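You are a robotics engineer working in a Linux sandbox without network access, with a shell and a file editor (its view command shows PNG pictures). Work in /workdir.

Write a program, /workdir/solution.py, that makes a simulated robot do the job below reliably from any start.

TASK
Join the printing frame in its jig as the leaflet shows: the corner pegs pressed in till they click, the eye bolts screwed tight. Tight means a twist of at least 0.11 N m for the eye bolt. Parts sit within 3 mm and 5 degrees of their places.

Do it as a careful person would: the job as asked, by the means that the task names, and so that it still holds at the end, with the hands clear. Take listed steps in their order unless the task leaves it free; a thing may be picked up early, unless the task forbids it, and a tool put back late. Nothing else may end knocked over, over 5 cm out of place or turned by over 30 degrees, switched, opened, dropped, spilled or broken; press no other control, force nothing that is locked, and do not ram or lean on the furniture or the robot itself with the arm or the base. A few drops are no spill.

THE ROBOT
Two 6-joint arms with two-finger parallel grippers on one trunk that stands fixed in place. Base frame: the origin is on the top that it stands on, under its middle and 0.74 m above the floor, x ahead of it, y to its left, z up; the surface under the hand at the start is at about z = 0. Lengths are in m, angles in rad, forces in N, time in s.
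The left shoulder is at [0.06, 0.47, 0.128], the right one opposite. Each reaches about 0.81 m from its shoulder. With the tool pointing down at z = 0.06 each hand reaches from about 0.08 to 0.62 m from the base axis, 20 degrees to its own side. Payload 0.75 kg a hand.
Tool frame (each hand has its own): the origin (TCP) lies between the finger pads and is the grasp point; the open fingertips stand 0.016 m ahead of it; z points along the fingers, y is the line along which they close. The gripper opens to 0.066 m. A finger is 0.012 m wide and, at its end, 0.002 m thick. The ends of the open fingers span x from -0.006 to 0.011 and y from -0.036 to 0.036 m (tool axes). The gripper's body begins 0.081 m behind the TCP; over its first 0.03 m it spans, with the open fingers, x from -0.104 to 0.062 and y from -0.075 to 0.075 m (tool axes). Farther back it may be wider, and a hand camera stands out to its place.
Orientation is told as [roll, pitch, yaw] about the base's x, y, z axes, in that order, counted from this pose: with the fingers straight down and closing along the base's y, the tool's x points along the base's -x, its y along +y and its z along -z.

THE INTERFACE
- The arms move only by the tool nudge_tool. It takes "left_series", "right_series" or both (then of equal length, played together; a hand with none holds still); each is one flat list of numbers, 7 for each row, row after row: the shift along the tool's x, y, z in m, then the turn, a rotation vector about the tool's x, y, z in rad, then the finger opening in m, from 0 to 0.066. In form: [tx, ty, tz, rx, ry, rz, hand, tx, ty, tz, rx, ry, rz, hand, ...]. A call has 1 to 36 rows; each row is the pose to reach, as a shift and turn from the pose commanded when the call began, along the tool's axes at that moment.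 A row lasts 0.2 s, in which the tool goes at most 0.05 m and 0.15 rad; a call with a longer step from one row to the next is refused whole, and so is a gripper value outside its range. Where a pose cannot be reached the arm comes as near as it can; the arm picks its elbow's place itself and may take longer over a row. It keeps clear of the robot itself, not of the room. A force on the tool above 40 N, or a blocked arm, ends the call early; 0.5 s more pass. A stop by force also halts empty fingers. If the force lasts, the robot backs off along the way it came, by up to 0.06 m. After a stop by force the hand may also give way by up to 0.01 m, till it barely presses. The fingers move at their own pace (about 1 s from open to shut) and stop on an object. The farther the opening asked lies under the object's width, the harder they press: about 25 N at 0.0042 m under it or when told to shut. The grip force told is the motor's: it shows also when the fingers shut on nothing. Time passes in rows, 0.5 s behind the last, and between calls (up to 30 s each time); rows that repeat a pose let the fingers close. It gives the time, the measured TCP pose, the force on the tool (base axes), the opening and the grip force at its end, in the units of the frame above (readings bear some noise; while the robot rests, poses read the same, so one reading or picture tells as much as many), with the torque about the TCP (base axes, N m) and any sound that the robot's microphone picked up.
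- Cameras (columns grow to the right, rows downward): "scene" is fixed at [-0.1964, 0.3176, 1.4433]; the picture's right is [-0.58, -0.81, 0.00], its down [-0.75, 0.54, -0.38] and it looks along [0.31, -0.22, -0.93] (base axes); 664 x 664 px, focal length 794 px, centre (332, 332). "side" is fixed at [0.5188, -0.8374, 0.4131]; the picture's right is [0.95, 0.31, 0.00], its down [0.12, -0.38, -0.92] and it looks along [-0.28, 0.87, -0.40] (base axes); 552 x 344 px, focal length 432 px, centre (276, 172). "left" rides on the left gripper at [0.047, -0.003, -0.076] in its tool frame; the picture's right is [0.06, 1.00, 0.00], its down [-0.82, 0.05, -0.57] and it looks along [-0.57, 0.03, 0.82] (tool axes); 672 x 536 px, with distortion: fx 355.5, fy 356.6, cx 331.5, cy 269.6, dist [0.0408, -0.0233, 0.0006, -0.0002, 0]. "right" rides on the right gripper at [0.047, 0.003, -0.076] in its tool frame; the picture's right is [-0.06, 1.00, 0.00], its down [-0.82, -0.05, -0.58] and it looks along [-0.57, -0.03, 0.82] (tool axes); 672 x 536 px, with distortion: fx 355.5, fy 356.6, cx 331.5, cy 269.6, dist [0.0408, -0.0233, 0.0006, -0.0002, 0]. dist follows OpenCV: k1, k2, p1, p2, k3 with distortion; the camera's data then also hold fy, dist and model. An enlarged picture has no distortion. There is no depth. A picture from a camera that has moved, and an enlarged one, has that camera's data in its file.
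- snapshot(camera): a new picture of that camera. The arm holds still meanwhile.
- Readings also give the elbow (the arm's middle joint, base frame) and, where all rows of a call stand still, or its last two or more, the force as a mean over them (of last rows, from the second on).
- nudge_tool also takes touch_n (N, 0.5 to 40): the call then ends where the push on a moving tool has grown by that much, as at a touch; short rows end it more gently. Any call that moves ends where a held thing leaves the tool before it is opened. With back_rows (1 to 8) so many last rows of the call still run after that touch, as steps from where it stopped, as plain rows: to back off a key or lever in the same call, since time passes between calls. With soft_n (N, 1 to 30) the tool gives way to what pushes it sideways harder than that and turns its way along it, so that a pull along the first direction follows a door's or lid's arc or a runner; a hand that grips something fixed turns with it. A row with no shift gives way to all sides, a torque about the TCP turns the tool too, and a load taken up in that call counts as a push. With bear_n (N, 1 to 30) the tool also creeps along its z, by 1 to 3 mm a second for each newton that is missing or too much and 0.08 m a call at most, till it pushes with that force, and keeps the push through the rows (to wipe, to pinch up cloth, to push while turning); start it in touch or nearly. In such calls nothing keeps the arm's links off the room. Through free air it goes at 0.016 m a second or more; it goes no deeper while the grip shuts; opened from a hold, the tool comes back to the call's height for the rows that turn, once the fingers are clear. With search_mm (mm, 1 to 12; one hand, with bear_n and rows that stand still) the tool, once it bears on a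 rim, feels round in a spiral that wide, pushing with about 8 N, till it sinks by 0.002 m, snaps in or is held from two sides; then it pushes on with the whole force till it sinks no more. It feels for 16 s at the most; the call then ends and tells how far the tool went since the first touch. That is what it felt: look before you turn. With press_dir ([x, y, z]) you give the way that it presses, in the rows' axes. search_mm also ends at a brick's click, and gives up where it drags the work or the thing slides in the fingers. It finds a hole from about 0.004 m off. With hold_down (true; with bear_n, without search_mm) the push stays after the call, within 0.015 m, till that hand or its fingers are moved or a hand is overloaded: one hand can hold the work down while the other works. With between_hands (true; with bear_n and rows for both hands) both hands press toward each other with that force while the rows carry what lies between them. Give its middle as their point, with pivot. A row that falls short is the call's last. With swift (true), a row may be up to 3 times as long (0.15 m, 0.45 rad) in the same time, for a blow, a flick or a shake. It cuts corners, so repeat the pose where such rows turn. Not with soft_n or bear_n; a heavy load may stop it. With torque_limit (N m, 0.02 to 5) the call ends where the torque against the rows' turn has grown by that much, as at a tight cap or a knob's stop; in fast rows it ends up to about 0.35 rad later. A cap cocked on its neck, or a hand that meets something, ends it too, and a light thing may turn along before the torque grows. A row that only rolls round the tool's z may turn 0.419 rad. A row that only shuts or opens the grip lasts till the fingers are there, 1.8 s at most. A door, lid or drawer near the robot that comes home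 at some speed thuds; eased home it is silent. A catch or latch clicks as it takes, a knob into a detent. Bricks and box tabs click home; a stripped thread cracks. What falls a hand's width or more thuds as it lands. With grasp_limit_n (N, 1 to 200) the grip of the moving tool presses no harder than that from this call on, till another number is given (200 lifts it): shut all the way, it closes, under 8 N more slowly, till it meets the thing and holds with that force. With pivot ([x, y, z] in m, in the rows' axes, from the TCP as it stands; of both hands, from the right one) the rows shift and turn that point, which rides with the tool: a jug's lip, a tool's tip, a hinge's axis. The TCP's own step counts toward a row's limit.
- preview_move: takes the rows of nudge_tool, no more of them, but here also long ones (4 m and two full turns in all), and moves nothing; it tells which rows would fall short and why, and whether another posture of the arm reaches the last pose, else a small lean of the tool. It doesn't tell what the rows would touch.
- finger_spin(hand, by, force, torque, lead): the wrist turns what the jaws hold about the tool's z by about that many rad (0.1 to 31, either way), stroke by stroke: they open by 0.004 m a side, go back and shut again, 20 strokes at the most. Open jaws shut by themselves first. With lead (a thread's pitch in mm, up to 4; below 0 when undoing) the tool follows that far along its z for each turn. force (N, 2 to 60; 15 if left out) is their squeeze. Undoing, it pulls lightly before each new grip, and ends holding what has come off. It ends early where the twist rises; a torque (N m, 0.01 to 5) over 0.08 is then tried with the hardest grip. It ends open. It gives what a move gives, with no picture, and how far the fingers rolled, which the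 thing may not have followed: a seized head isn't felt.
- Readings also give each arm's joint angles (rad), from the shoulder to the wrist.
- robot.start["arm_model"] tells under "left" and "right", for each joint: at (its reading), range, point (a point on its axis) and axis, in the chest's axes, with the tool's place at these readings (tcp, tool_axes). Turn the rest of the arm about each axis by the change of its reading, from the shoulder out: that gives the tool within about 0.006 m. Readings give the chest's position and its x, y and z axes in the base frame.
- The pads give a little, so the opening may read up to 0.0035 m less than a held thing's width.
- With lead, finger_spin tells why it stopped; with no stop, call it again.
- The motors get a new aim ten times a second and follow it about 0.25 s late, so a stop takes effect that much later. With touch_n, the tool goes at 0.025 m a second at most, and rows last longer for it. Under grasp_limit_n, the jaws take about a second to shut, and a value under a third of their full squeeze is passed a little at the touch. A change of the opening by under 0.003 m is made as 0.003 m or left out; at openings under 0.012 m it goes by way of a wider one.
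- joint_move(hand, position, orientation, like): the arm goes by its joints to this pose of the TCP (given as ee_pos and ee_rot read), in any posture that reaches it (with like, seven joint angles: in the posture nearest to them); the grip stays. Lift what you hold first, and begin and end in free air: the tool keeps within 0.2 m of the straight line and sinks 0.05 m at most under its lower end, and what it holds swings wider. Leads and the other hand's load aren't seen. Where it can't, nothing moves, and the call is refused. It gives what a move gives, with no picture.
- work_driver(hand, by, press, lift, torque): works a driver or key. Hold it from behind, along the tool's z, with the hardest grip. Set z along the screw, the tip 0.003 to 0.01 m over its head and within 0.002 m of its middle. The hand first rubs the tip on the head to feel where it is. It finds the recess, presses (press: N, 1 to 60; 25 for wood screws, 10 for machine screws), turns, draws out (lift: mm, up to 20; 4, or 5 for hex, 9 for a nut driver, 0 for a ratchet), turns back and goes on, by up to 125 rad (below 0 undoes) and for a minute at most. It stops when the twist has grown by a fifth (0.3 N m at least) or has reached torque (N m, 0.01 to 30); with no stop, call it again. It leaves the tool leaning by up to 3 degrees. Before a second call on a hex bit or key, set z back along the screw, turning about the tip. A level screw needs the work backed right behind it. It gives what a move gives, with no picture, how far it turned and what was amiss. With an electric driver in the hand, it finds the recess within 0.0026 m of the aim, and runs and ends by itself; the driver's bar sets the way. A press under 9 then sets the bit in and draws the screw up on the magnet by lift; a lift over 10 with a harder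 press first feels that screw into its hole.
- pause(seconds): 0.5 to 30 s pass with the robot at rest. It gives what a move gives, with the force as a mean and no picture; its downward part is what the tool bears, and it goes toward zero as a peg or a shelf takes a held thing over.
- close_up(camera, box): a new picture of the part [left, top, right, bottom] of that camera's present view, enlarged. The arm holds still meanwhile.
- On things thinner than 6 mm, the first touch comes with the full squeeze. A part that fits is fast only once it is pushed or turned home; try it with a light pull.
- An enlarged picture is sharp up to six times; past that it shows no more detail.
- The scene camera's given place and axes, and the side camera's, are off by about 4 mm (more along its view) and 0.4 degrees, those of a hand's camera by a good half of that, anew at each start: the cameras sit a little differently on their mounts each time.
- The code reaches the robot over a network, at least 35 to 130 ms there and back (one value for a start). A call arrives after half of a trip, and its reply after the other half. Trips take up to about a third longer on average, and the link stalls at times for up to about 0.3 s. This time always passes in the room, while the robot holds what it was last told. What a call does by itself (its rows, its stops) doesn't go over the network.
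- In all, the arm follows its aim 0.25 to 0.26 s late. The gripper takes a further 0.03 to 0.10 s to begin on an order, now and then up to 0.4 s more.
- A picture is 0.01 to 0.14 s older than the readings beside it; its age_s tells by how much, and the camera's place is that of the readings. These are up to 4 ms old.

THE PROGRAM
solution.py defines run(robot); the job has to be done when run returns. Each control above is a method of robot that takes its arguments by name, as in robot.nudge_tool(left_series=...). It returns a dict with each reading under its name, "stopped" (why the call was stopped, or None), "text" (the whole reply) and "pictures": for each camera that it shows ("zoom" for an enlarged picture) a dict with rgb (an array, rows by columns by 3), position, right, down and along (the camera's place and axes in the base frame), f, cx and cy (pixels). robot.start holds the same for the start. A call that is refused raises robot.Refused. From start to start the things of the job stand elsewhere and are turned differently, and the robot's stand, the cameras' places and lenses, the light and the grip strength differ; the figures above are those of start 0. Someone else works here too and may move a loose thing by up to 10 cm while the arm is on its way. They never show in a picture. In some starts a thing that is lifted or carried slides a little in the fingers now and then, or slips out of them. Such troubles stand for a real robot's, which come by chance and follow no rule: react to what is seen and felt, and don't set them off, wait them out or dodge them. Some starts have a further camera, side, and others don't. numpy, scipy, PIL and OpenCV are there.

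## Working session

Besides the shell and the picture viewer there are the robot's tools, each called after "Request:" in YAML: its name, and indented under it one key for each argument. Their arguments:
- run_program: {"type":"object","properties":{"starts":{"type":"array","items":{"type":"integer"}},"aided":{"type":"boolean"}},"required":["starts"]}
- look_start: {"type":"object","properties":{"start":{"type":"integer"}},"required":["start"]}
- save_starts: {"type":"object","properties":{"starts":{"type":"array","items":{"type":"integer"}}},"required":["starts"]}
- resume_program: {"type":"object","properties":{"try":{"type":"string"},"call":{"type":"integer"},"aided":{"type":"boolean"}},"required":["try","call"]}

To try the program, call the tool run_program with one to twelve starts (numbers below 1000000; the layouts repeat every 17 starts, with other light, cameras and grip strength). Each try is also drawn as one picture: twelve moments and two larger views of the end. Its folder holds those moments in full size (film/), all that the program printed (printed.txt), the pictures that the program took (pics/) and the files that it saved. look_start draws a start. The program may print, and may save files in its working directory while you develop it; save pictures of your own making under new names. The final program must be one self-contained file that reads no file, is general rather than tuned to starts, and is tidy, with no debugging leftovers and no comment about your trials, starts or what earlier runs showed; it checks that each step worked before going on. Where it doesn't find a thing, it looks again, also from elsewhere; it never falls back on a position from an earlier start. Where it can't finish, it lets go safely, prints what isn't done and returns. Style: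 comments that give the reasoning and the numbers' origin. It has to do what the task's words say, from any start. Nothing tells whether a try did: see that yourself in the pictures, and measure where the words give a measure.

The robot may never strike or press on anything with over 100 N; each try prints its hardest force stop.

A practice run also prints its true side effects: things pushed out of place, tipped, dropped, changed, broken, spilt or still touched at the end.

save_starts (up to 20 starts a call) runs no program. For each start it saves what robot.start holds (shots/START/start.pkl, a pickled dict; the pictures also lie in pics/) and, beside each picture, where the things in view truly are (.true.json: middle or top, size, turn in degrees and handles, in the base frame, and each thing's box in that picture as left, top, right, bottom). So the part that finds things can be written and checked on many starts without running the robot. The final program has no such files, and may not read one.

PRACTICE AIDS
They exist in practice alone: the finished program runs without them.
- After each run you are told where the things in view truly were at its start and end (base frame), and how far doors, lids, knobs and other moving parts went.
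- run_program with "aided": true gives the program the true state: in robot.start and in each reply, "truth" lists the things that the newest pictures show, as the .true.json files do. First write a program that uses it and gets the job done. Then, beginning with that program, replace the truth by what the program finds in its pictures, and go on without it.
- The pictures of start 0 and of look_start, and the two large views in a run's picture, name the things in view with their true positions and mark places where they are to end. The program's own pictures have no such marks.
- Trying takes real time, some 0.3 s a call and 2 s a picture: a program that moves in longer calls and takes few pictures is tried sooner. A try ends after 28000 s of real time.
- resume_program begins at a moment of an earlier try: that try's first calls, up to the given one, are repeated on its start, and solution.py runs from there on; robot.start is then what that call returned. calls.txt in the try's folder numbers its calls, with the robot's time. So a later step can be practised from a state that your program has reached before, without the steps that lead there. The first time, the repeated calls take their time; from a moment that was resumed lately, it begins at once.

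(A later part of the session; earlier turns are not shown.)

Request:
run_program:
  starts: [100,102,104,105,106,107,110,111,112,113,115,116]
  aided: true

```text
start 100: the program ran to its end; ended at 1092 s after 755 calls; force stops 0; side effects: none; picture: runs/040_start100/film.png
truly, at the start (base frame, m): pale long bar middle [0.526, 0.427, 0.012], turned -121.0 degrees; dark long bar middle [0.256, 0.625, 0.012], turned -14.0 degrees; short bar middle [0.376, -0.063, 0.012], turned -34.0 degrees; short bar middle [0.168, -0.327, 0.012], turned -106.0 degrees; corner peg middle [0.156, -0.127, 0.008], turned 87.0 degrees; corner peg middle [0.29, -0.248, 0.008], turned -59.0 degrees; corner peg middle [0.12, -0.059, 0.008], turned 107.0 degrees; corner peg middle [0.329, -0.317, 0.008], turned -103.0 degrees; eye bolt middle [0.114, 0.33, 0.007], turned -118.0 degrees; eye bolt middle [0.389, 0.1, 0.019], turned -35.0 degrees; lid middle [0.62, -0.46, 0.081], turned -80.0 degrees; empty brown ink tub middle [0.62, -0.46, 0.041], turned -80.0 degrees; peg holder middle [0.252, -0.212, 0.015], turned -78.0 degrees; eye bolt holder middle [0.285, 0.52, 0.012], turned -90.0 degrees; frame leaflet middle [0.593, 0.068, 0.133], turned -88.0 degrees
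truly, at the end (base frame, m): pale long bar middle [0.21, 0.149, 0.024], turned 90.0 degrees; dark long bar middle [0.36, 0.149, 0.024], turned -90.0 degrees; short bar middle [0.284, 0.255, 0.024], turned -90.0 degrees; short bar middle [0.286, 0.044, 0.024], turned 90.0 degrees; corner peg middle [0.209, 0.255, 0.037], turned -73.0 degrees; corner peg middle [0.29, -0.248, 0.008], turned -59.0 degrees; corner peg middle [0.36, 0.254, 0.032], turned 73.0 degrees; corner peg middle [0.329, -0.317, 0.008], turned -103.0 degrees; eye bolt middle [0.114, 0.33, 0.007], turned -118.0 degrees; eye bolt middle [0.429, 0.115, 0.007], turned -28.0 degrees; eye bolt holder middle [0.285, 0.52, 0.012], turned -90.0 degrees; lid middle [0.62, -0.46, 0.081], turned -80.0 degrees; empty brown ink tub middle [0.62, -0.46, 0.041], turned -80.0 degrees; peg holder middle [0.252, -0.212, 0.015], turned -78.0 degrees
Setback: the near left peg doesn't stand in its hole.
Setback: the near left peg doesn't stand in its hole.
Setback: the near left peg doesn't stand in its hole.
Setback: the near left peg doesn't stand in its hole.
Setback: the near left peg doesn't stand in its hole.
Setback: the near left peg doesn't stand in its hole.
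Setback: the near left peg doesn't stand in its hole.
Setback: the near left peg doesn't stand in its hole.
Setback: the near left peg doesn't stand in its hole.
Setback: the near left peg doesn't stand in its hole.
Setback: the near left peg doesn't stand in its hole.
Setback: the near left peg doesn't stand in its hole.
Not done: near left peg, far right peg, near right peg, left eye bolt, right eye bolt.
calls [686] cpu 125

start 102: the program ran to its end; ended at 2440 s after 1786 calls; force stops 0; side effects: none; picture: runs/040_start102/film.png
truly, at the start (base frame, m): pale long bar middle [0.223, 0.27, 0.012], turned 6.0 degrees; dark long bar middle [0.315, 0.394, 0.012], turned 0.0 degrees; short bar middle [0.297, -0.386, 0.012], turned -95.0 degrees; short bar middle [0.297, -0.127, 0.012], turned 55.0 degrees; corner peg middle [0.407, -0.278, 0.008], turned -36.0 degrees; corner peg middle [0.414, -0.029, 0.008], turned 23.0 degrees; corner peg middle [0.13, -0.183, 0.008], turned -117.0 degrees; corner peg middle [0.302, -0.218, 0.008], turned 6.0 degrees; eye bolt middle [0.324, 0.518, 0.007], turned -46.0 degrees; eye bolt middle [0.268, 0.338, 0.007], turned -46.0 degrees; peg holder middle [0.285, -0.27, 0.015], turned -90.0 degrees; frame leaflet middle [0.574, 0.197, 0.133], turned -84.0 degrees; eye bolt holder middle [0.251, 0.482, 0.012], turned -68.0 degrees
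truly, at the end (base frame, m): pale long bar middle [0.211, 0.1, 0.024], turned 90.0 degrees; dark long bar middle [0.361, 0.099, 0.024], turned 90.0 degrees; short bar middle [0.285, -0.006, 0.024], turned -90.0 degrees; short bar middle [0.286, 0.204, 0.024], turned 90.0 degrees; corner peg middle [0.211, -0.005, 0.031], turned -140.0 degrees; corner peg middle [0.361, 0.204, 0.031], turned 159.0 degrees; corner peg middle [0.211, 0.205, 0.031], turned -96.0 degrees; corner peg middle [0.36, -0.006, 0.031], turned 175.0 degrees; eye bolt middle [0.36, 0.049, 0.046], turned -1.0 degrees; eye bolt middle [0.361, 0.149, 0.046], turned 90.0 degrees; eye bolt holder middle [0.251, 0.482, 0.012], turned -68.0 degrees; peg holder middle [0.285, -0.27, 0.015], turned -90.0 degrees; lid middle [0.62, -0.51, 0.081], turned -80.0 degrees; empty brown ink tub middle [0.62, -0.51, 0.041], turned -80.0 degrees; frame leaflet middle [0.574, 0.197, 0.133], turned -84.0 degrees
Setback: the pale long bar has come to lie beside its place.
Setback: a short bar won't go into the jig.
Setback: a short bar won't go into the jig.
Setback: a short bar won't go into the jig.
Setback: a short bar isn't where it was.
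Setback: a short bar won't go into the jig.
Setback: the right short bar has come to lie beside its place.
Setback: there is no room to stand a bolt up.
Not done: left short bar.
calls [1732] cpu 389

start 104: the program ran to its end; ended at 1898 s after 1267 calls; force stops 0; side effects: none; picture: runs/040_start104/film.png
truly, at the start (base frame, m): pale long bar middle [0.234, 0.162, 0.012], turned 176.0 degrees; dark long bar middle [0.305, 0.246, 0.012], turned -2.0 degrees; short bar middle [0.143, -0.201, 0.012], turned -114.0 degrees; short bar middle [0.03, -0.316, 0.012], turned 77.0 degrees; corner peg middle [0.328, -0.288, 0.008], turned -31.0 degrees; corner peg middle [0.281, -0.463, 0.008], turned 77.0 degrees; corner peg middle [0.455, -0.375, 0.008], turned -99.0 degrees; corner peg middle [0.325, -0.471, 0.008], turned 143.0 degrees; eye bolt middle [0.393, 0.196, 0.007], turned -83.0 degrees; eye bolt middle [0.317, 0.097, 0.015], turned 153.0 degrees; frame leaflet middle [0.583, -0.116, 0.133], turned -87.0 degrees; peg holder middle [0.285, -0.42, 0.015], turned -90.0 degrees; eye bolt holder middle [0.285, 0.32, 0.012], turned -90.0 degrees
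truly, at the end (base frame, m): pale long bar middle [0.21, -0.049, 0.024], turned 90.0 degrees; dark long bar middle [0.361, -0.049, 0.024], turned -90.0 degrees; short bar middle [0.286, 0.056, 0.024], turned -90.0 degrees; short bar middle [0.286, -0.154, 0.024], turned 90.0 degrees; corner peg middle [0.361, 0.056, 0.031], turned -133.0 degrees; corner peg middle [0.361, -0.154, 0.032], turned 141.0 degrees; corner peg middle [0.21, 0.056, 0.031], turned -16.0 degrees; corner peg middle [0.21, -0.154, 0.031], turned 136.0 degrees; eye bolt middle [0.361, -0.099, 0.046], turned 44.0 degrees; eye bolt middle [0.361, 0.001, 0.046], turned 0.0 degrees; peg holder middle [0.285, -0.42, 0.015], turned -90.0 degrees; eye bolt holder middle [0.285, 0.32, 0.012], turned -90.0 degrees; lid middle [0.62, -0.66, 0.081], turned -80.0 degrees; empty brown ink tub middle [0.62, -0.66, 0.041], turned -80.0 degrees; frame leaflet middle [0.584, -0.116, 0.133], turned -87.0 degrees
Setback: a bolt isn't where it was.
Setback: a pale bar isn't where it was.
Setback: a short bar won't go into the jig.
Setback: the right arm finds no clear way.
The frame is joined.
calls [1208] cpu 254

start 105: the program ran to its end; ended at 1849 s after 1188 calls; force stops 0; side effects: none; picture: runs/040_start105/film.png
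truly, at the start (base frame, m): pale long bar middle [0.318, 0.215, 0.012], turned -1.0 degrees; dark long bar middle [0.335, 0.292, 0.012], turned 11.0 degrees; short bar middle [0.101, -0.287, 0.012], turned 79.0 degrees; short bar middle [0.47, -0.274, 0.012], turned 81.0 degrees; corner peg middle [0.381, -0.179, 0.008], turned -150.0 degrees; corner peg middle [0.299, -0.182, 0.008], turned -80.0 degrees; corner peg middle [0.333, -0.433, 0.008], turned -125.0 degrees; corner peg middle [0.427, -0.464, 0.008], turned -17.0 degrees; eye bolt middle [0.279, 0.158, 0.009], turned 54.0 degrees; eye bolt middle [0.349, -0.026, 0.019], turned -2.0 degrees; frame leaflet middle [0.589, 0.02, 0.133], turned -91.0 degrees; peg holder middle [0.335, -0.37, 0.015], turned -90.0 degrees; eye bolt holder middle [0.335, 0.37, 0.012], turned -90.0 degrees
truly, at the end (base frame, m): pale long bar middle [0.26, 0.0, 0.024], turned 90.0 degrees; dark long bar middle [0.41, 0.001, 0.024], turned -90.0 degrees; short bar middle [0.335, -0.104, 0.024], turned 90.0 degrees; short bar middle [0.336, 0.106, 0.024], turned -90.0 degrees; corner peg middle [0.411, 0.106, 0.031], turned -81.0 degrees; corner peg middle [0.26, 0.105, 0.031], turned -46.0 degrees; corner peg middle [0.41, -0.104, 0.031], turned -165.0 degrees; corner peg middle [0.26, -0.105, 0.032], turned 139.0 degrees; eye bolt middle [0.41, -0.049, 0.046], turned -137.0 degrees; eye bolt middle [0.411, 0.051, 0.046], turned 89.0 degrees; peg holder middle [0.335, -0.37, 0.015], turned -90.0 degrees; eye bolt holder middle [0.335, 0.37, 0.012], turned -90.0 degrees; lid middle [0.67, -0.61, 0.081], turned -80.0 degrees; empty brown ink tub middle [0.67, -0.61, 0.041], turned -80.0 degrees
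Setback: a short bar isn't where it was.
Setback: the right short bar has come to lie beside its place.
Setback: a bolt has slipped from the fingers.
Not done: right short bar.
calls [1119] cpu 287

start 106: the program ran to its end; ended at 1624 s after 1216 calls; force stops 0; side effects: none; picture: runs/040_start106/film.png
truly, at the start (base frame, m): pale long bar middle [0.187, 0.095, 0.012], turned -172.0 degrees; dark long bar middle [0.52, 0.189, 0.012], turned -6.0 degrees; short bar middle [0.173, -0.294, 0.012], turned -142.0 degrees; short bar middle [0.449, -0.357, 0.012], turned 1.0 degrees; corner peg middle [0.392, -0.327, 0.008], turned 67.0 degrees; corner peg middle [0.218, -0.477, 0.008], turned 169.0 degrees; corner peg middle [0.27, -0.571, 0.008], turned -106.0 degrees; corner peg middle [0.311, -0.323, 0.008], turned -45.0 degrees; eye bolt middle [0.433, 0.277, 0.007], turned -131.0 degrees; eye bolt middle [0.428, 0.061, 0.011], turned 0.0 degrees; peg holder middle [0.331, -0.504, 0.015], turned -92.0 degrees; eye bolt holder middle [0.335, 0.27, 0.012], turned -90.0 degrees; frame leaflet middle [0.611, -0.183, 0.133], turned -90.0 degrees
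truly, at the end (base frame, m): pale long bar middle [0.26, -0.1, 0.024], turned 90.0 degrees; dark long bar middle [0.41, -0.1, 0.024], turned -91.0 degrees; short bar middle [0.335, 0.005, 0.024], turned 90.0 degrees; short bar middle [0.334, -0.205, 0.024], turned -90.0 degrees; corner peg middle [0.411, 0.005, 0.031], turned -171.0 degrees; corner peg middle [0.409, -0.205, 0.031], turned 24.0 degrees; corner peg middle [0.259, -0.205, 0.031], turned 97.0 degrees; corner peg middle [0.261, 0.005, 0.031], turned -151.0 degrees; eye bolt middle [0.409, -0.15, 0.046], turned 120.0 degrees; eye bolt middle [0.41, -0.05, 0.046], turned -2.0 degrees; peg holder middle [0.331, -0.505, 0.015], turned -91.0 degrees; eye bolt holder middle [0.335, 0.27, 0.012], turned -90.0 degrees; frame leaflet middle [0.611, -0.183, 0.133], turned -90.0 degrees; lid middle [0.67, -0.71, 0.081], turned -80.0 degrees
Setback: a peg had to be drawn into the open.
Setback: a peg had to be drawn into the open.
The frame is joined.
calls [1096] cpu 190

start 107: the program ran to its end; ended at 1800 s after 1250 calls; force stops 0; side effects: none; picture: runs/040_start107/film.png
truly, at the start (base frame, m): pale long bar middle [0.362, 0.29, 0.012], turned -2.0 degrees; dark long bar middle [0.371, 0.389, 0.012], turned -11.0 degrees; short bar middle [0.474, 0.036, 0.012], turned -176.0 degrees; short bar middle [0.158, -0.332, 0.012], turned -103.0 degrees; corner peg middle [0.204, 0.054, 0.008], turned -77.0 degrees; corner peg middle [0.352, -0.133, 0.008], turned 67.0 degrees; corner peg middle [0.128, -0.197, 0.008], turned 12.0 degrees; corner peg middle [0.376, -0.337, 0.008], turned 33.0 degrees; eye bolt middle [0.397, 0.053, 0.019], turned 118.0 degrees; eye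 bolt middle [0.209, 0.174, 0.009], turned 172.0 degrees; peg holder middle [0.217, -0.219, 0.015], turned -82.0 degrees; frame leaflet middle [0.634, 0.058, 0.133], turned -95.0 degrees; eye bolt holder middle [0.335, 0.47, 0.012], turned -90.0 degrees
truly, at the end (base frame, m): pale long bar middle [0.26, 0.1, 0.024], turned 90.0 degrees; dark long bar middle [0.41, 0.1, 0.024], turned 90.0 degrees; short bar middle [0.336, 0.205, 0.024], turned -90.0 degrees; short bar middle [0.334, -0.005, 0.024], turned -90.0 degrees; corner peg middle [0.411, 0.205, 0.031], turned 119.0 degrees; corner peg middle [0.261, 0.205, 0.031], turned -99.0 degrees; corner peg middle [0.259, -0.005, 0.031], turned -179.0 degrees; corner peg middle [0.409, -0.005, 0.031], turned 64.0 degrees; eye bolt middle [0.41, 0.15, 0.046], turned -3.0 degrees; eye bolt middle [0.41, 0.05, 0.046], turned 121.0 degrees; eye bolt holder middle [0.335, 0.47, 0.012], turned -90.0 degrees; peg holder middle [0.217, -0.219, 0.015], turned -82.0 degrees; lid middle [0.67, -0.51, 0.081], turned -80.0 degrees; empty brown ink tub middle [0.67, -0.51, 0.041], turned -80.0 degrees
Setback: a short bar has slipped from the fingers.
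Setback: a peg has slipped from the fingers.
Setback: a peg had to be drawn into the open.
The frame is joined.
calls [1155] cpu 226

start 110: the program ran to its end; ended at 1664 s after 1169 calls; force stops 0; side effects: none; picture: runs/040_start110/film.png
truly, at the start (base frame, m): pale long bar middle [0.319, 0.222, 0.012], turned 4.0 degrees; dark long bar middle [0.364, 0.291, 0.012], turned -1.0 degrees; short bar middle [0.127, -0.168, 0.012], turned -127.0 degrees; short bar middle [0.44, -0.258, 0.012], turned -110.0 degrees; corner peg middle [0.496, -0.138, 0.008], turned 36.0 degrees; corner peg middle [0.203, -0.346, 0.008], turned 95.0 degrees; corner peg middle [0.407, -0.381, 0.008], turned 40.0 degrees; corner peg middle [0.423, -0.465, 0.008], turned -100.0 degrees; eye bolt middle [0.334, 0.1, 0.019], turned 86.0 degrees; eye bolt middle [0.4, 0.444, 0.007], turned 32.0 degrees; peg holder middle [0.39, -0.346, 0.015], turned -89.0 degrees; frame leaflet middle [0.634, 0.058, 0.133], turned -93.0 degrees; eye bolt holder middle [0.335, 0.37, 0.012], turned -90.0 degrees
truly, at the end (base frame, m): pale long bar middle [0.26, 0.001, 0.024], turned 90.0 degrees; dark long bar middle [0.41, -0.001, 0.024], turned 89.0 degrees; short bar middle [0.335, 0.105, 0.024], turned -90.0 degrees; short bar middle [0.334, -0.105, 0.024], turned -90.0 degrees; corner peg middle [0.411, 0.104, 0.031], turned -145.0 degrees; corner peg middle [0.26, 0.106, 0.031], turned -160.0 degrees; corner peg middle [0.409, -0.106, 0.031], turned 128.0 degrees; corner peg middle [0.259, -0.104, 0.031], turned 132.0 degrees; eye bolt middle [0.41, 0.049, 0.046], turned 13.0 degrees; eye bolt middle [0.409, -0.051, 0.046], turned 58.0 degrees; eye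 bolt holder middle [0.335, 0.37, 0.012], turned -90.0 degrees; peg holder middle [0.39, -0.346, 0.015], turned -89.0 degrees; lid middle [0.67, -0.61, 0.081], turned -80.0 degrees; empty brown ink tub middle [0.67, -0.61, 0.041], turned -80.0 degrees
Setback: a peg isn't where it was.
Setback: there is no room to stand a bolt up.
The frame is joined.
calls [1097] cpu 207

start 111: the program ran to its end; ended at 1397 s after 1092 calls; force stops 0; side effects: none; picture: runs/040_start111/film.png
truly, at the start (base frame, m): pale long bar middle [0.118, 0.153, 0.012], turned -6.0 degrees; dark long bar middle [0.307, 0.26, 0.012], turned 0.0 degrees; short bar middle [0.508, -0.348, 0.012], turned 36.0 degrees; short bar middle [0.221, -0.297, 0.012], turned 169.0 degrees; corner peg middle [0.118, -0.206, 0.008], turned -72.0 degrees; corner peg middle [0.159, -0.35, 0.008], turned -136.0 degrees; corner peg middle [0.359, -0.28, 0.008], turned 0.0 degrees; corner peg middle [0.392, -0.504, 0.008], turned -31.0 degrees; eye bolt middle [0.173, 0.364, 0.007], turned -78.0 degrees; eye bolt middle [0.423, 0.048, 0.007], turned -52.0 degrees; frame leaflet middle [0.576, 0.049, 0.133], turned -94.0 degrees; peg holder middle [0.285, -0.42, 0.015], turned -90.0 degrees; eye bolt holder middle [0.285, 0.32, 0.012], turned -90.0 degrees
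truly, at the end (base frame, m): pale long bar middle [0.21, -0.05, 0.024], turned -90.0 degrees; dark long bar middle [0.36, -0.05, 0.024], turned -91.0 degrees; short bar middle [0.284, -0.155, 0.024], turned 90.0 degrees; short bar middle [0.285, 0.055, 0.024], turned 90.0 degrees; corner peg middle [0.21, 0.055, 0.031], turned -145.0 degrees; corner peg middle [0.359, -0.155, 0.031], turned 143.0 degrees; corner peg middle [0.361, 0.055, 0.032], turned -100.0 degrees; corner peg middle [0.209, -0.155, 0.031], turned 134.0 degrees; eye bolt middle [0.359, -0.1, 0.046], turned 14.0 degrees; eye bolt middle [0.36, 0.0, 0.046], turned -1.0 degrees; peg holder middle [0.285, -0.42, 0.015], turned -90.0 degrees; eye bolt holder middle [0.285, 0.32, 0.012], turned -90.0 degrees; lid middle [0.62, -0.66, 0.081], turned -80.0 degrees; empty brown ink tub middle [0.62, -0.66, 0.041], turned -80.0 degrees
Setback: a short bar isn't where it was.
The frame is joined.
calls [974] cpu 129

start 112: the program ran to its end; ended at 1299 s after 1034 calls; force stops 0; side effects: none; picture: runs/040_start112/film.png
truly, at the start (base frame, m): pale long bar middle [0.293, 0.232, 0.012], turned -2.0 degrees; dark long bar middle [0.157, 0.293, 0.012], turned -3.0 degrees; short bar middle [0.081, -0.258, 0.012], turned -165.0 degrees; short bar middle [0.52, -0.398, 0.012], turned 170.0 degrees; corner peg middle [0.292, -0.191, 0.008], turned -63.0 degrees; corner peg middle [0.25, -0.442, 0.008], turned 152.0 degrees; corner peg middle [0.443, -0.259, 0.008], turned -105.0 degrees; corner peg middle [0.36, -0.17, 0.008], turned -135.0 degrees; eye bolt middle [0.413, 0.161, 0.007], turned 97.0 degrees; eye bolt middle [0.191, 0.161, 0.007], turned 96.0 degrees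; frame leaflet middle [0.581, 0.035, 0.133], turned -96.0 degrees; peg holder middle [0.285, -0.37, 0.015], turned -90.0 degrees; eye bolt holder middle [0.285, 0.37, 0.012], turned -90.0 degrees
truly, at the end (base frame, m): pale long bar middle [0.21, 0.001, 0.024], turned 90.0 degrees; dark long bar middle [0.36, -0.001, 0.024], turned -91.0 degrees; short bar middle [0.286, 0.105, 0.024], turned -90.0 degrees; short bar middle [0.284, -0.105, 0.024], turned -91.0 degrees; corner peg middle [0.21, 0.106, 0.031], turned -36.0 degrees; corner peg middle [0.209, -0.104, 0.031], turned 133.0 degrees; corner peg middle [0.359, -0.106, 0.031], turned 115.0 degrees; corner peg middle [0.361, 0.104, 0.031], turned -74.0 degrees; eye bolt middle [0.36, 0.049, 0.046], turned 0.0 degrees; eye bolt middle [0.359, -0.051, 0.046], turned 44.0 degrees; peg holder middle [0.285, -0.37, 0.015], turned -90.0 degrees; eye bolt holder middle [0.285, 0.37, 0.012], turned -90.0 degrees; lid middle [0.62, -0.61, 0.081], turned -80.0 degrees; empty brown ink tub middle [0.62, -0.61, 0.041], turned -80.0 degrees
The frame is joined.
calls [922] cpu 128

start 113: the program ran to its end; ended at 1737 s after 1317 calls; force stops 0; side effects: none; picture: runs/040_start113/film.png
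truly, at the start (base frame, m): pale long bar middle [0.376, 0.294, 0.012], turned -6.0 degrees; dark long bar middle [0.305, 0.375, 0.012], turned 0.0 degrees; short bar middle [0.149, 0.016, 0.012], turned 173.0 degrees; short bar middle [0.166, -0.276, 0.012], turned 11.0 degrees; corner peg middle [0.467, -0.227, 0.008], turned 12.0 degrees; corner peg middle [0.485, -0.292, 0.008], turned -42.0 degrees; corner peg middle [0.261, -0.101, 0.008], turned 98.0 degrees; corner peg middle [0.474, 0.033, 0.008], turned 49.0 degrees; eye bolt middle [0.325, 0.081, 0.019], turned 27.0 degrees; eye bolt middle [0.24, 0.441, 0.007], turned -134.0 degrees; peg holder middle [0.335, -0.27, 0.015], turned -90.0 degrees; frame leaflet middle [0.634, 0.077, 0.133], turned -95.0 degrees; eye bolt holder middle [0.335, 0.47, 0.012], turned -90.0 degrees
truly, at the end (base frame, m): pale long bar middle [0.26, 0.101, 0.024], turned -90.0 degrees; dark long bar middle [0.41, 0.1, 0.024], turned 89.0 degrees; short bar middle [0.335, 0.205, 0.024], turned 90.0 degrees; short bar middle [0.334, -0.004, 0.024], turned -90.0 degrees; corner peg middle [0.409, -0.005, 0.031], turned -171.0 degrees; corner peg middle [0.259, -0.004, 0.031], turned -170.0 degrees; corner peg middle [0.26, 0.206, 0.031], turned -99.0 degrees; corner peg middle [0.411, 0.205, 0.031], turned 82.0 degrees; eye bolt middle [0.41, 0.15, 0.046], turned 135.0 degrees; eye bolt middle [0.409, 0.05, 0.046], turned 45.0 degrees; eye bolt holder middle [0.335, 0.47, 0.012], turned -90.0 degrees; peg holder middle [0.335, -0.27, 0.015], turned -90.0 degrees; lid middle [0.67, -0.51, 0.081], turned -80.0 degrees; empty brown ink tub middle [0.67, -0.51, 0.041], turned -80.0 degrees
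Setback: a short bar won't go into the jig.
Setback: a short bar won't go into the jig.
Setback: a peg has tipped in the fingers.
The frame is joined.
calls [1240] cpu 167

start 115: the program ran to its end; ended at 1643 s after 1143 calls; force stops 0; side effects: none; picture: runs/040_start115/film.png
truly, at the start (base frame, m): pale long bar middle [0.184, 0.238, 0.012], turned -2.0 degrees; dark long bar middle [0.328, 0.33, 0.012], turned -6.0 degrees; short bar middle [0.385, -0.416, 0.012], turned 97.0 degrees; short bar middle [0.484, -0.225, 0.012], turned -92.0 degrees; corner peg middle [0.227, -0.243, 0.008], turned -31.0 degrees; corner peg middle [0.156, -0.327, 0.008], turned -94.0 degrees; corner peg middle [0.271, -0.267, 0.008], turned 18.0 degrees; corner peg middle [0.279, -0.196, 0.008], turned -91.0 degrees; eye bolt middle [0.38, 0.211, 0.007], turned -75.0 degrees; eye bolt middle [0.229, 0.152, 0.019], turned -111.0 degrees; frame leaflet middle [0.559, 0.04, 0.133], turned -92.0 degrees; peg holder middle [0.285, -0.32, 0.015], turned -90.0 degrees; eye bolt holder middle [0.285, 0.42, 0.012], turned -90.0 degrees
truly, at the end (base frame, m): pale long bar middle [0.211, 0.051, 0.024], turned 90.0 degrees; dark long bar middle [0.361, 0.051, 0.024], turned 90.0 degrees; short bar middle [0.286, -0.054, 0.024], turned 90.0 degrees; short bar middle [0.286, 0.156, 0.024], turned -90.0 degrees; corner peg middle [0.211, 0.156, 0.031], turned -145.0 degrees; corner peg middle [0.211, -0.054, 0.031], turned 129.0 degrees; corner peg middle [0.361, -0.054, 0.032], turned 128.0 degrees; corner peg middle [0.361, 0.156, 0.032], turned -79.0 degrees; eye bolt middle [0.361, 0.101, 0.046], turned 15.0 degrees; eye bolt middle [0.361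, 0.001, 0.046], turned 89.0 degrees; eye bolt holder middle [0.285, 0.42, 0.012], turned -90.0 degrees; peg holder middle [0.285, -0.32, 0.015], turned -90.0 degrees; lid middle [0.62, -0.56, 0.081], turned -80.0 degrees; empty brown ink tub middle [0.62, -0.56, 0.041], turned -80.0 degrees
Setback: a bolt has slipped from the fingers.
Setback: a bolt has slipped from the fingers.
The frame is joined.
calls [1115] cpu 202

start 116: the program ran to its end; ended at 1478 s after 1084 calls; force stops 0; side effects: none; picture: runs/040_start116/film.png
truly, at the start (base frame, m): pale long bar middle [0.185, 0.301, 0.012], turned -165.0 degrees; dark long bar middle [0.469, 0.374, 0.012], turned -168.0 degrees; short bar middle [0.25, -0.183, 0.012], turned 80.0 degrees; short bar middle [0.525, -0.324, 0.012], turned 5.0 degrees; corner peg middle [0.503, -0.109, 0.008], turned -56.0 degrees; corner peg middle [0.214, 0.045, 0.015], turned -168.0 degrees; corner peg middle [0.172, -0.303, 0.008], turned 110.0 degrees; corner peg middle [0.222, -0.066, 0.008], turned -37.0 degrees; eye bolt middle [0.373, 0.568, 0.007], turned -95.0 degrees; eye bolt middle [0.46, 0.476, 0.007], turned 145.0 degrees; peg holder middle [0.335, -0.27, 0.015], turned -90.0 degrees; eye bolt holder middle [0.335, 0.47, 0.012], turned -90.0 degrees; frame leaflet middle [0.631, 0.063, 0.133], turned -91.0 degrees
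truly, at the end (base frame, m): pale long bar middle [0.259, 0.101, 0.024], turned 90.0 degrees; dark long bar middle [0.41, 0.101, 0.024], turned -91.0 degrees; short bar middle [0.335, 0.206, 0.024], turned -90.0 degrees; short bar middle [0.334, -0.004, 0.024], turned -90.0 degrees; corner peg middle [0.409, -0.004, 0.031], turned -176.0 degrees; corner peg middle [0.411, 0.206, 0.032], turned 85.0 degrees; corner peg middle [0.259, -0.004, 0.031], turned 178.0 degrees; corner peg middle [0.26, 0.206, 0.032], turned -114.0 degrees; eye bolt middle [0.409, 0.051, 0.046], turned -1.0 degrees; eye bolt middle [0.41, 0.151, 0.046], turned -2.0 degrees; eye bolt holder middle [0.335, 0.47, 0.012], turned -90.0 degrees; peg holder middle [0.336, -0.27, 0.015], turned -90.0 degrees; lid middle [0.67, -0.51, 0.081], turned -80.0 degrees; empty brown ink tub middle [0.67, -0.51, 0.041], turned -80.0 degrees
Not done: left short bar.
calls [980] cpu 127
```

```bash
cd /workdir/dev; grep -n "confirm\|hole" ../runs/040_start100/log.txt | cut -c1-150 | head -16; for k in 102 105 116; do echo $k; grep final ../runs/040_start$k/log.txt; done
```

```text
338:  hole [0.1 0.3]
360:  confirm [ 0.4 -0.6 -0.8 -0.6 -3.1  0. ] z21.4 merit 1.67 v 29
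401:  hole [-0.1 -0.2]
433:#396 SETBACK the near left peg doesn't stand in its hole @ confirm < confirm < press < work < run < run < <module> < _run_code < 
434:  confirm [0. 0. 0. 0. 0. 0.] z16.0 merit 0.00 v 32
459:#422 SETBACK the near left peg doesn't stand in its hole @ confirm < confirm < press < work < run < run < <module> < _run_code < 
460:  confirm [0. 0. 0. 0. 0. 0.] z16.0 merit 0.00 v 33
485:#448 SETBACK the near left peg doesn't stand in its hole @ confirm < confirm < press < work < run < run < <module> < _run_code < 
486:  confirm [0. 0. 0. 0. 0. 0.] z16.0 merit 0.00 v 34
511:#474 SETBACK the near left peg doesn't stand in its hole @ confirm < confirm < press < work < run < run < <module> < _run_code < 
512:  confirm [0. 0. 0. 0. 0. 0.] z16.0 merit 0.00 v 35
537:#500 SETBACK the near left peg doesn't stand in its hole @ confirm < confirm < press < work < run < run < <module> < _run_code < 
538:  confirm [0. 0. 0. 0. 0. 0.] z16.0 merit 0.00 v 36
563:#526 SETBACK the near left peg doesn't stand in its hole @ confirm < confirm < press < work < run < run < <module> < _run_code < 
564:  confirm [0. 0. 0. 0. 0. 0.] z16.0 merit 0.00 v 37
589:#552 SETBACK the near left peg doesn't stand in its hole @ confirm < confirm < press < work < run < run < <module> < _run_code < 
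102
  final [0. 0.] [ 1.5 74.8 10.7] 1.67 0.33
  final [1.8 0. ] [  0.5 -73.   12. ] 1.67 0.47
  final [-1.6 -1.6] [-102.    -1.5   12. ] 1.26 0.81
  final [-0.3  0.6] [106.1   1.8  12. ] 1.17 0.72
  final [0. 0.] [-102.2   74.4   14. ] 0.00 0.00
  final [0. 0.] [-101.3  -75.2   14. ] 0.00 0.00
  final [0. 0.] [106.3  74.3  14. ] 0.00 0.00
  final [ 0. -0.] [106.6 -75.   14. ] 0.00 0.00
  final [ 0.9 -0. ] [-47.4  75.2  22.5] 1.25 1.00
  final [0.2 1.1] [51.6 75.2 22.2] 1.08 1.00
105
  final [-0.4  0. ] [ 1.2 74.6 11.6] 1.64 0.32
  final [-1.1 -0. ] [ -0.6 -74.8  12. ] 1.67 0.47
  final [-0.   0.5] [-105.2    0.5   12. ] 1.67 0.45
  final [-2.6  1.6] [104.3  -3.7  12. ] 1.23 0.68
  final [0. 0.] [-105.1   75.3   14. ] 0.00 0.00
  final [0. 0.] [-104.5  -74.4   14. ] 0.00 0.00
  final [0. 0.] [106.   73.9  14. ] 0.00 0.00
  final [0. 0.] [105.8 -76.1  14. ] 0.00 0.00
  final [1.2 1.2] [-50.2  75.   23.6] 1.41 1.00
  final [-0.4  1.9] [49.4 74.4 23. ] 1.40 1.00
116
  final [-1.3  0. ] [-0.1 73.9 12. ] 1.67 0.33
  final [-0.8 -0. ] [ -1.4 -75.7  12. ] 1.67 0.47
  final [-1.8 -0.2] [-105.2   -3.7   12. ] 1.24 0.64
  final [1.  1.3] [103.9   0.4  12. ] 1.13 0.72
  final [0. 0.] [-105.5   73.5   14. ] 0.00 0.00
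  final [0. 0.] [-105.   -74.4   14. ] 0.00 0.00
  final [0. 0.] [105.4  75.4  14. ] 0.00 0.00
  final [0. 0.] [105.7 -74.9  14. ] 0.00 0.00
  final [-1.5  0.3] [-50.5  73.6  24.7] 1.15 1.00
  final [-1.8  0.6] [49.1 73.5 22.5] 1.13 1.00
```

```bash
cd /workdir/dev; sed -n '/^def edge_field/,$p' parts/d_shapes.py; cat vs.py
```

```text
def edge_field(rgb, hidden):
    """Edge directions as complex numbers of the doubled angle, faint and strong ones alike."""
    logs = np.log(blur(rgb.astype(np.float32), 0.9) + 15)
    slope = cv2.Sobel(logs, -1, 1, 0) + 1j * cv2.Sobel(logs, -1, 0, 1)
    field = (slope ** 2).sum(-1) * ~grow(hidden, 2)
    return field / (np.abs(field) + 0.15)


def seek_edges(view, points, along, outward, polar, reach):
    """Look for the best colour step across each edge, up to reach pixels to either side.

    Gives the pixel found, the edge's normal in the picture, the step's strength (0 where
    there is none) and whether the edge is in sight at all.
    """
    pixels = view.project(points)
    normal = unit(view.project(points + along * 1e-4) - pixels)[:, ::-1] * (1, -1)
    facing = ((view.project(points + outward * 1e-4) - pixels) * normal).sum(1)
    normal *= np.where(facing < 0, -1, 1)[:, None]
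    offsets = np.arange(-np.ceil(reach) - 2, np.ceil(reach) + 2.1, 0.5)
    across = pixels[:, None] + offsets[:, None] * normal[:, None]
    colours, seen = view.sample(across)
    for way in (-1.2, 1.2):  # three scan lines side by side tame the sensor's grain
        colours += view.sample(across + way * (normal[:, ::-1] * (1, -1))[:, None])[0]
    slope = ndimage.gaussian_filter1d(np.log(colours + 60), 1.6, axis=1, order=1)
    strength = np.where(polar[:, None] > 0, slope.sum(-1) / np.sqrt(3), norm(slope, axis=-1))
    peak = (strength >= np.roll(strength, 1, 1)) & (strength > np.roll(strength, -1, 1))
    peak &= ndimage.minimum_filter1d(seen, 7, axis=1) & (np.abs(offsets) <= reach)
    merit = np.where(peak, strength, 0)
    k = np.clip((np.minimum(merit, 0.2) * np.exp(-(offsets / reach) ** 2)).argmax(1), 1,
                len(offsets) - 2)
    i = np.arange(len(k))
    a, b, c = strength[i, k - 1], strength[i, k], strength[i, k + 1]
    offset = offsets[k] + 0.25 * np.clip((c - a) / np.maximum(2 * b - a - c, 1e-6), -1, 1)
    middle = len(offsets) // 2
    sighted = seen[:, middle - 3:middle + 4].all(1)
    return pixels + offset[:, None] * normal, normal, merit[i, k], sighted


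def fit_edges(shape, start, views, slack, reaches=(0.003, 0.002, 0.0012, 0.0008, 0.0008),
              first=(0, 0, 0)):
    """Pull a shape's edges onto the pictures' edges, looking less far (reaches, m) each round.

    slack is how far the pose may be from start (one sigma): a 6 x n matrix whose columns are
    steps of the shape's middle as for nudged(), or just its diagonal. Gives the pose, the share
    of the edges in sight that were met, and the share that is in sight in the best view.
    """
    basis = np.diag(slack) if np.ndim(slack) == 1 else np.asarray(slack)
    centred, back = start @ shift(shape.middle), shift(-shape.middle)
    shifts = basis[:3]
    x = np.linalg.solve(shifts.T @ shifts + 1e-6 * np.eye(basis.shape[1]), shifts.T @ first)
    for reach in reaches:
        T = nudged(centred, basis @ x) @ back
        middle, rows, sighted, share = carry(T, shape.middle), [], 0, 0
        for view in views:
            edges = shape.edges(carry(inv(T), view.eye))
            points, scale = carry(T, edges[:, :3]), view.scale(middle)
            found, normal, strength, seen = seek_edges(
                view, points, edges[:, 3:6] @ T[:3, :3].T, edges[:, 6:9] @ T[:3, :3].T,
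                edges[:, 9], max(reach * scale, 2.0))
            pixels = view.project(points)
            pull = np.stack([((view.project(points + 1e-5 * axis) - pixels) * normal).sum(1)
                             for axis in np.eye(3)], 1) / 1e-5
            miss = ((found - pixels) * normal).sum(1)
            # An edge is good to half a pixel, and the model to a quarter of a millimetre.
            noise = np.hypot(0.5, 0.00025 * scale)
            block = np.c_[np.c_[pull, np.cross(points - middle, pull)] @ basis, miss] / noise
            weight = np.clip((strength - 0.008) / 0.02, 0, 1) * seen
            rows.append(np.c_[block, weight])
            sighted, share = sighted + seen.sum(), max(share, seen.mean())
        rows = np.vstack(rows)
        J, miss, weight = rows[:, :-2], rows[:, -2], rows[:, -1]
        step = np.zeros_like(x)
        for width in (max(1.5, reach / 0.0005), max(1.5, reach / 0.001), max(1.2, reach / 0.0015)):
            # Neighbouring edge points share their errors, so four count as one.
            w = 0.25 * weight / (1 + ((miss - J @ step) / width) ** 2) ** 2
            step = np.linalg.solve(J.T @ (J * w[:, None]) + np.eye(len(x)), J.T @ (w * miss) - x)
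        x += step
    met = (weight * (np.abs(miss - J @ step) < 1.5)).sum()
    return nudged(centred, basis @ x) @ back, met / max(sighted, 1), share


# The parts, measured in enlarged pictures. Bars, holders and the jig have their origin under
# their middle and their length along x; pegs and bolts have it at their tip and z to their head.
BOARD, STOP, BAR, LAP, WIDTH = 0.012, 0.028, 0.024, 0.012, 0.030
TOP = BOARD + BAR  # of the joined frame


def long_bar(inserts):
    ends = [Block((way * 0.09, -0.015, 0), (way * 0.12, 0.015, LAP), (way * X, Y, -Y))
            for way in (1, -1)]
    return Bar([Block((-0.09, -0.015, 0), (0.09, 0.015, BAR))] + ends,
               [(x, 0, LAP, Peg.HOLE) for x in (0.105, -0.105)]
               + [(x, 0, BAR, EyeBolt.HOLE) for x in inserts])


def jig_shape():
    solids = [Block((-0.145, -0.115, 0), (0.145, 0.115, BOARD))]
    for corner in box_corners((-1, -1, 1), (1, 1, 1))[::2]:
        x, y = corner[0] * X, corner[1] * Y
        solids += [Block(corner * (0.121, 0.045, BOARD), corner * (0.133, 0.103, STOP), (x, y, -y)),
                   Block(corner * (0.075, 0.091, BOARD), corner * (0.121, 0.103, STOP), (-x, y))]
    return Shape(solids)


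SHAPES = {
    "pale bar": long_bar(()),
    "dark bar": long_bar((0.05, -0.05)),
    "short bar": Bar([Block((-0.09, -0.015, LAP), (0.09, 0.015, BAR)),
                      Block((-0.06, -0.015, 0), (0.06, 0.015, BAR), (Y,))],
                     [(x, 0, BAR, Peg.HOLE) for x in (0.075, -0.075)]),
    "peg holder": Bar([Block((-0.1, -0.02, 0), (0.1, 0.02, 0.03))],
                      [(x, 0, 0.03, 0.0058) for x in (0.075, -0.075, 0.025, -0.025)]),
    "bolt holder": Bar([Block((-0.06, -0.02, 0), (0.06, 0.02, 0.024))],
                       [(x, 0, 0.024, 0.0038) for x in (0.0325, -0.0325)]),
    "peg": Peg(),
    "bolt": EyeBolt(),
    "jig": jig_shape(),
    # Obstacles, drawn generously. The leaflet's y runs up its face; the mast leans back.
    "leaflet": Shape([Block((-0.225, 0, -0.012), (0.225, 0.345, 0.006)),
                      Block((-0.235, 0.04, 0), (0.235, 0.345, 0.018))]),
    "mast": Shape([Rod((0, 0.065), (0.1, 0.065), (0.6, 0.05))]),
    "stand": Shape([Rod((0, 0.12), (0.02, 0.12)), Rod((0, 0.085), (0.16, 0.085))]),
    "clutter": Shape([Rod((0, 0.075), (0.1, 0.075))]),
}

import sys,cv2,numpy as np,glob
ims=[]
for a in sys.argv[1:]:
    if 'start' in a: run=glob.glob('/workdir/runs/*'+a)[0];continue
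    lo,hi=(a.split('-')*2)[:2] if '-' in a else (a,a)
    for k in range(int(lo),int(hi)+1):
        im=cv2.imread(run+'/v/%03d.jpg'%k)
        if im is not None: ims.append(im)
c=min(5,len(ims))
while len(ims)%c: ims.append(ims[0]*0)
cv2.imwrite('/tmp/a.png',np.vstack([np.hstack(ims[i:i+c]) for i in range(0,len(ims),c)]))
```

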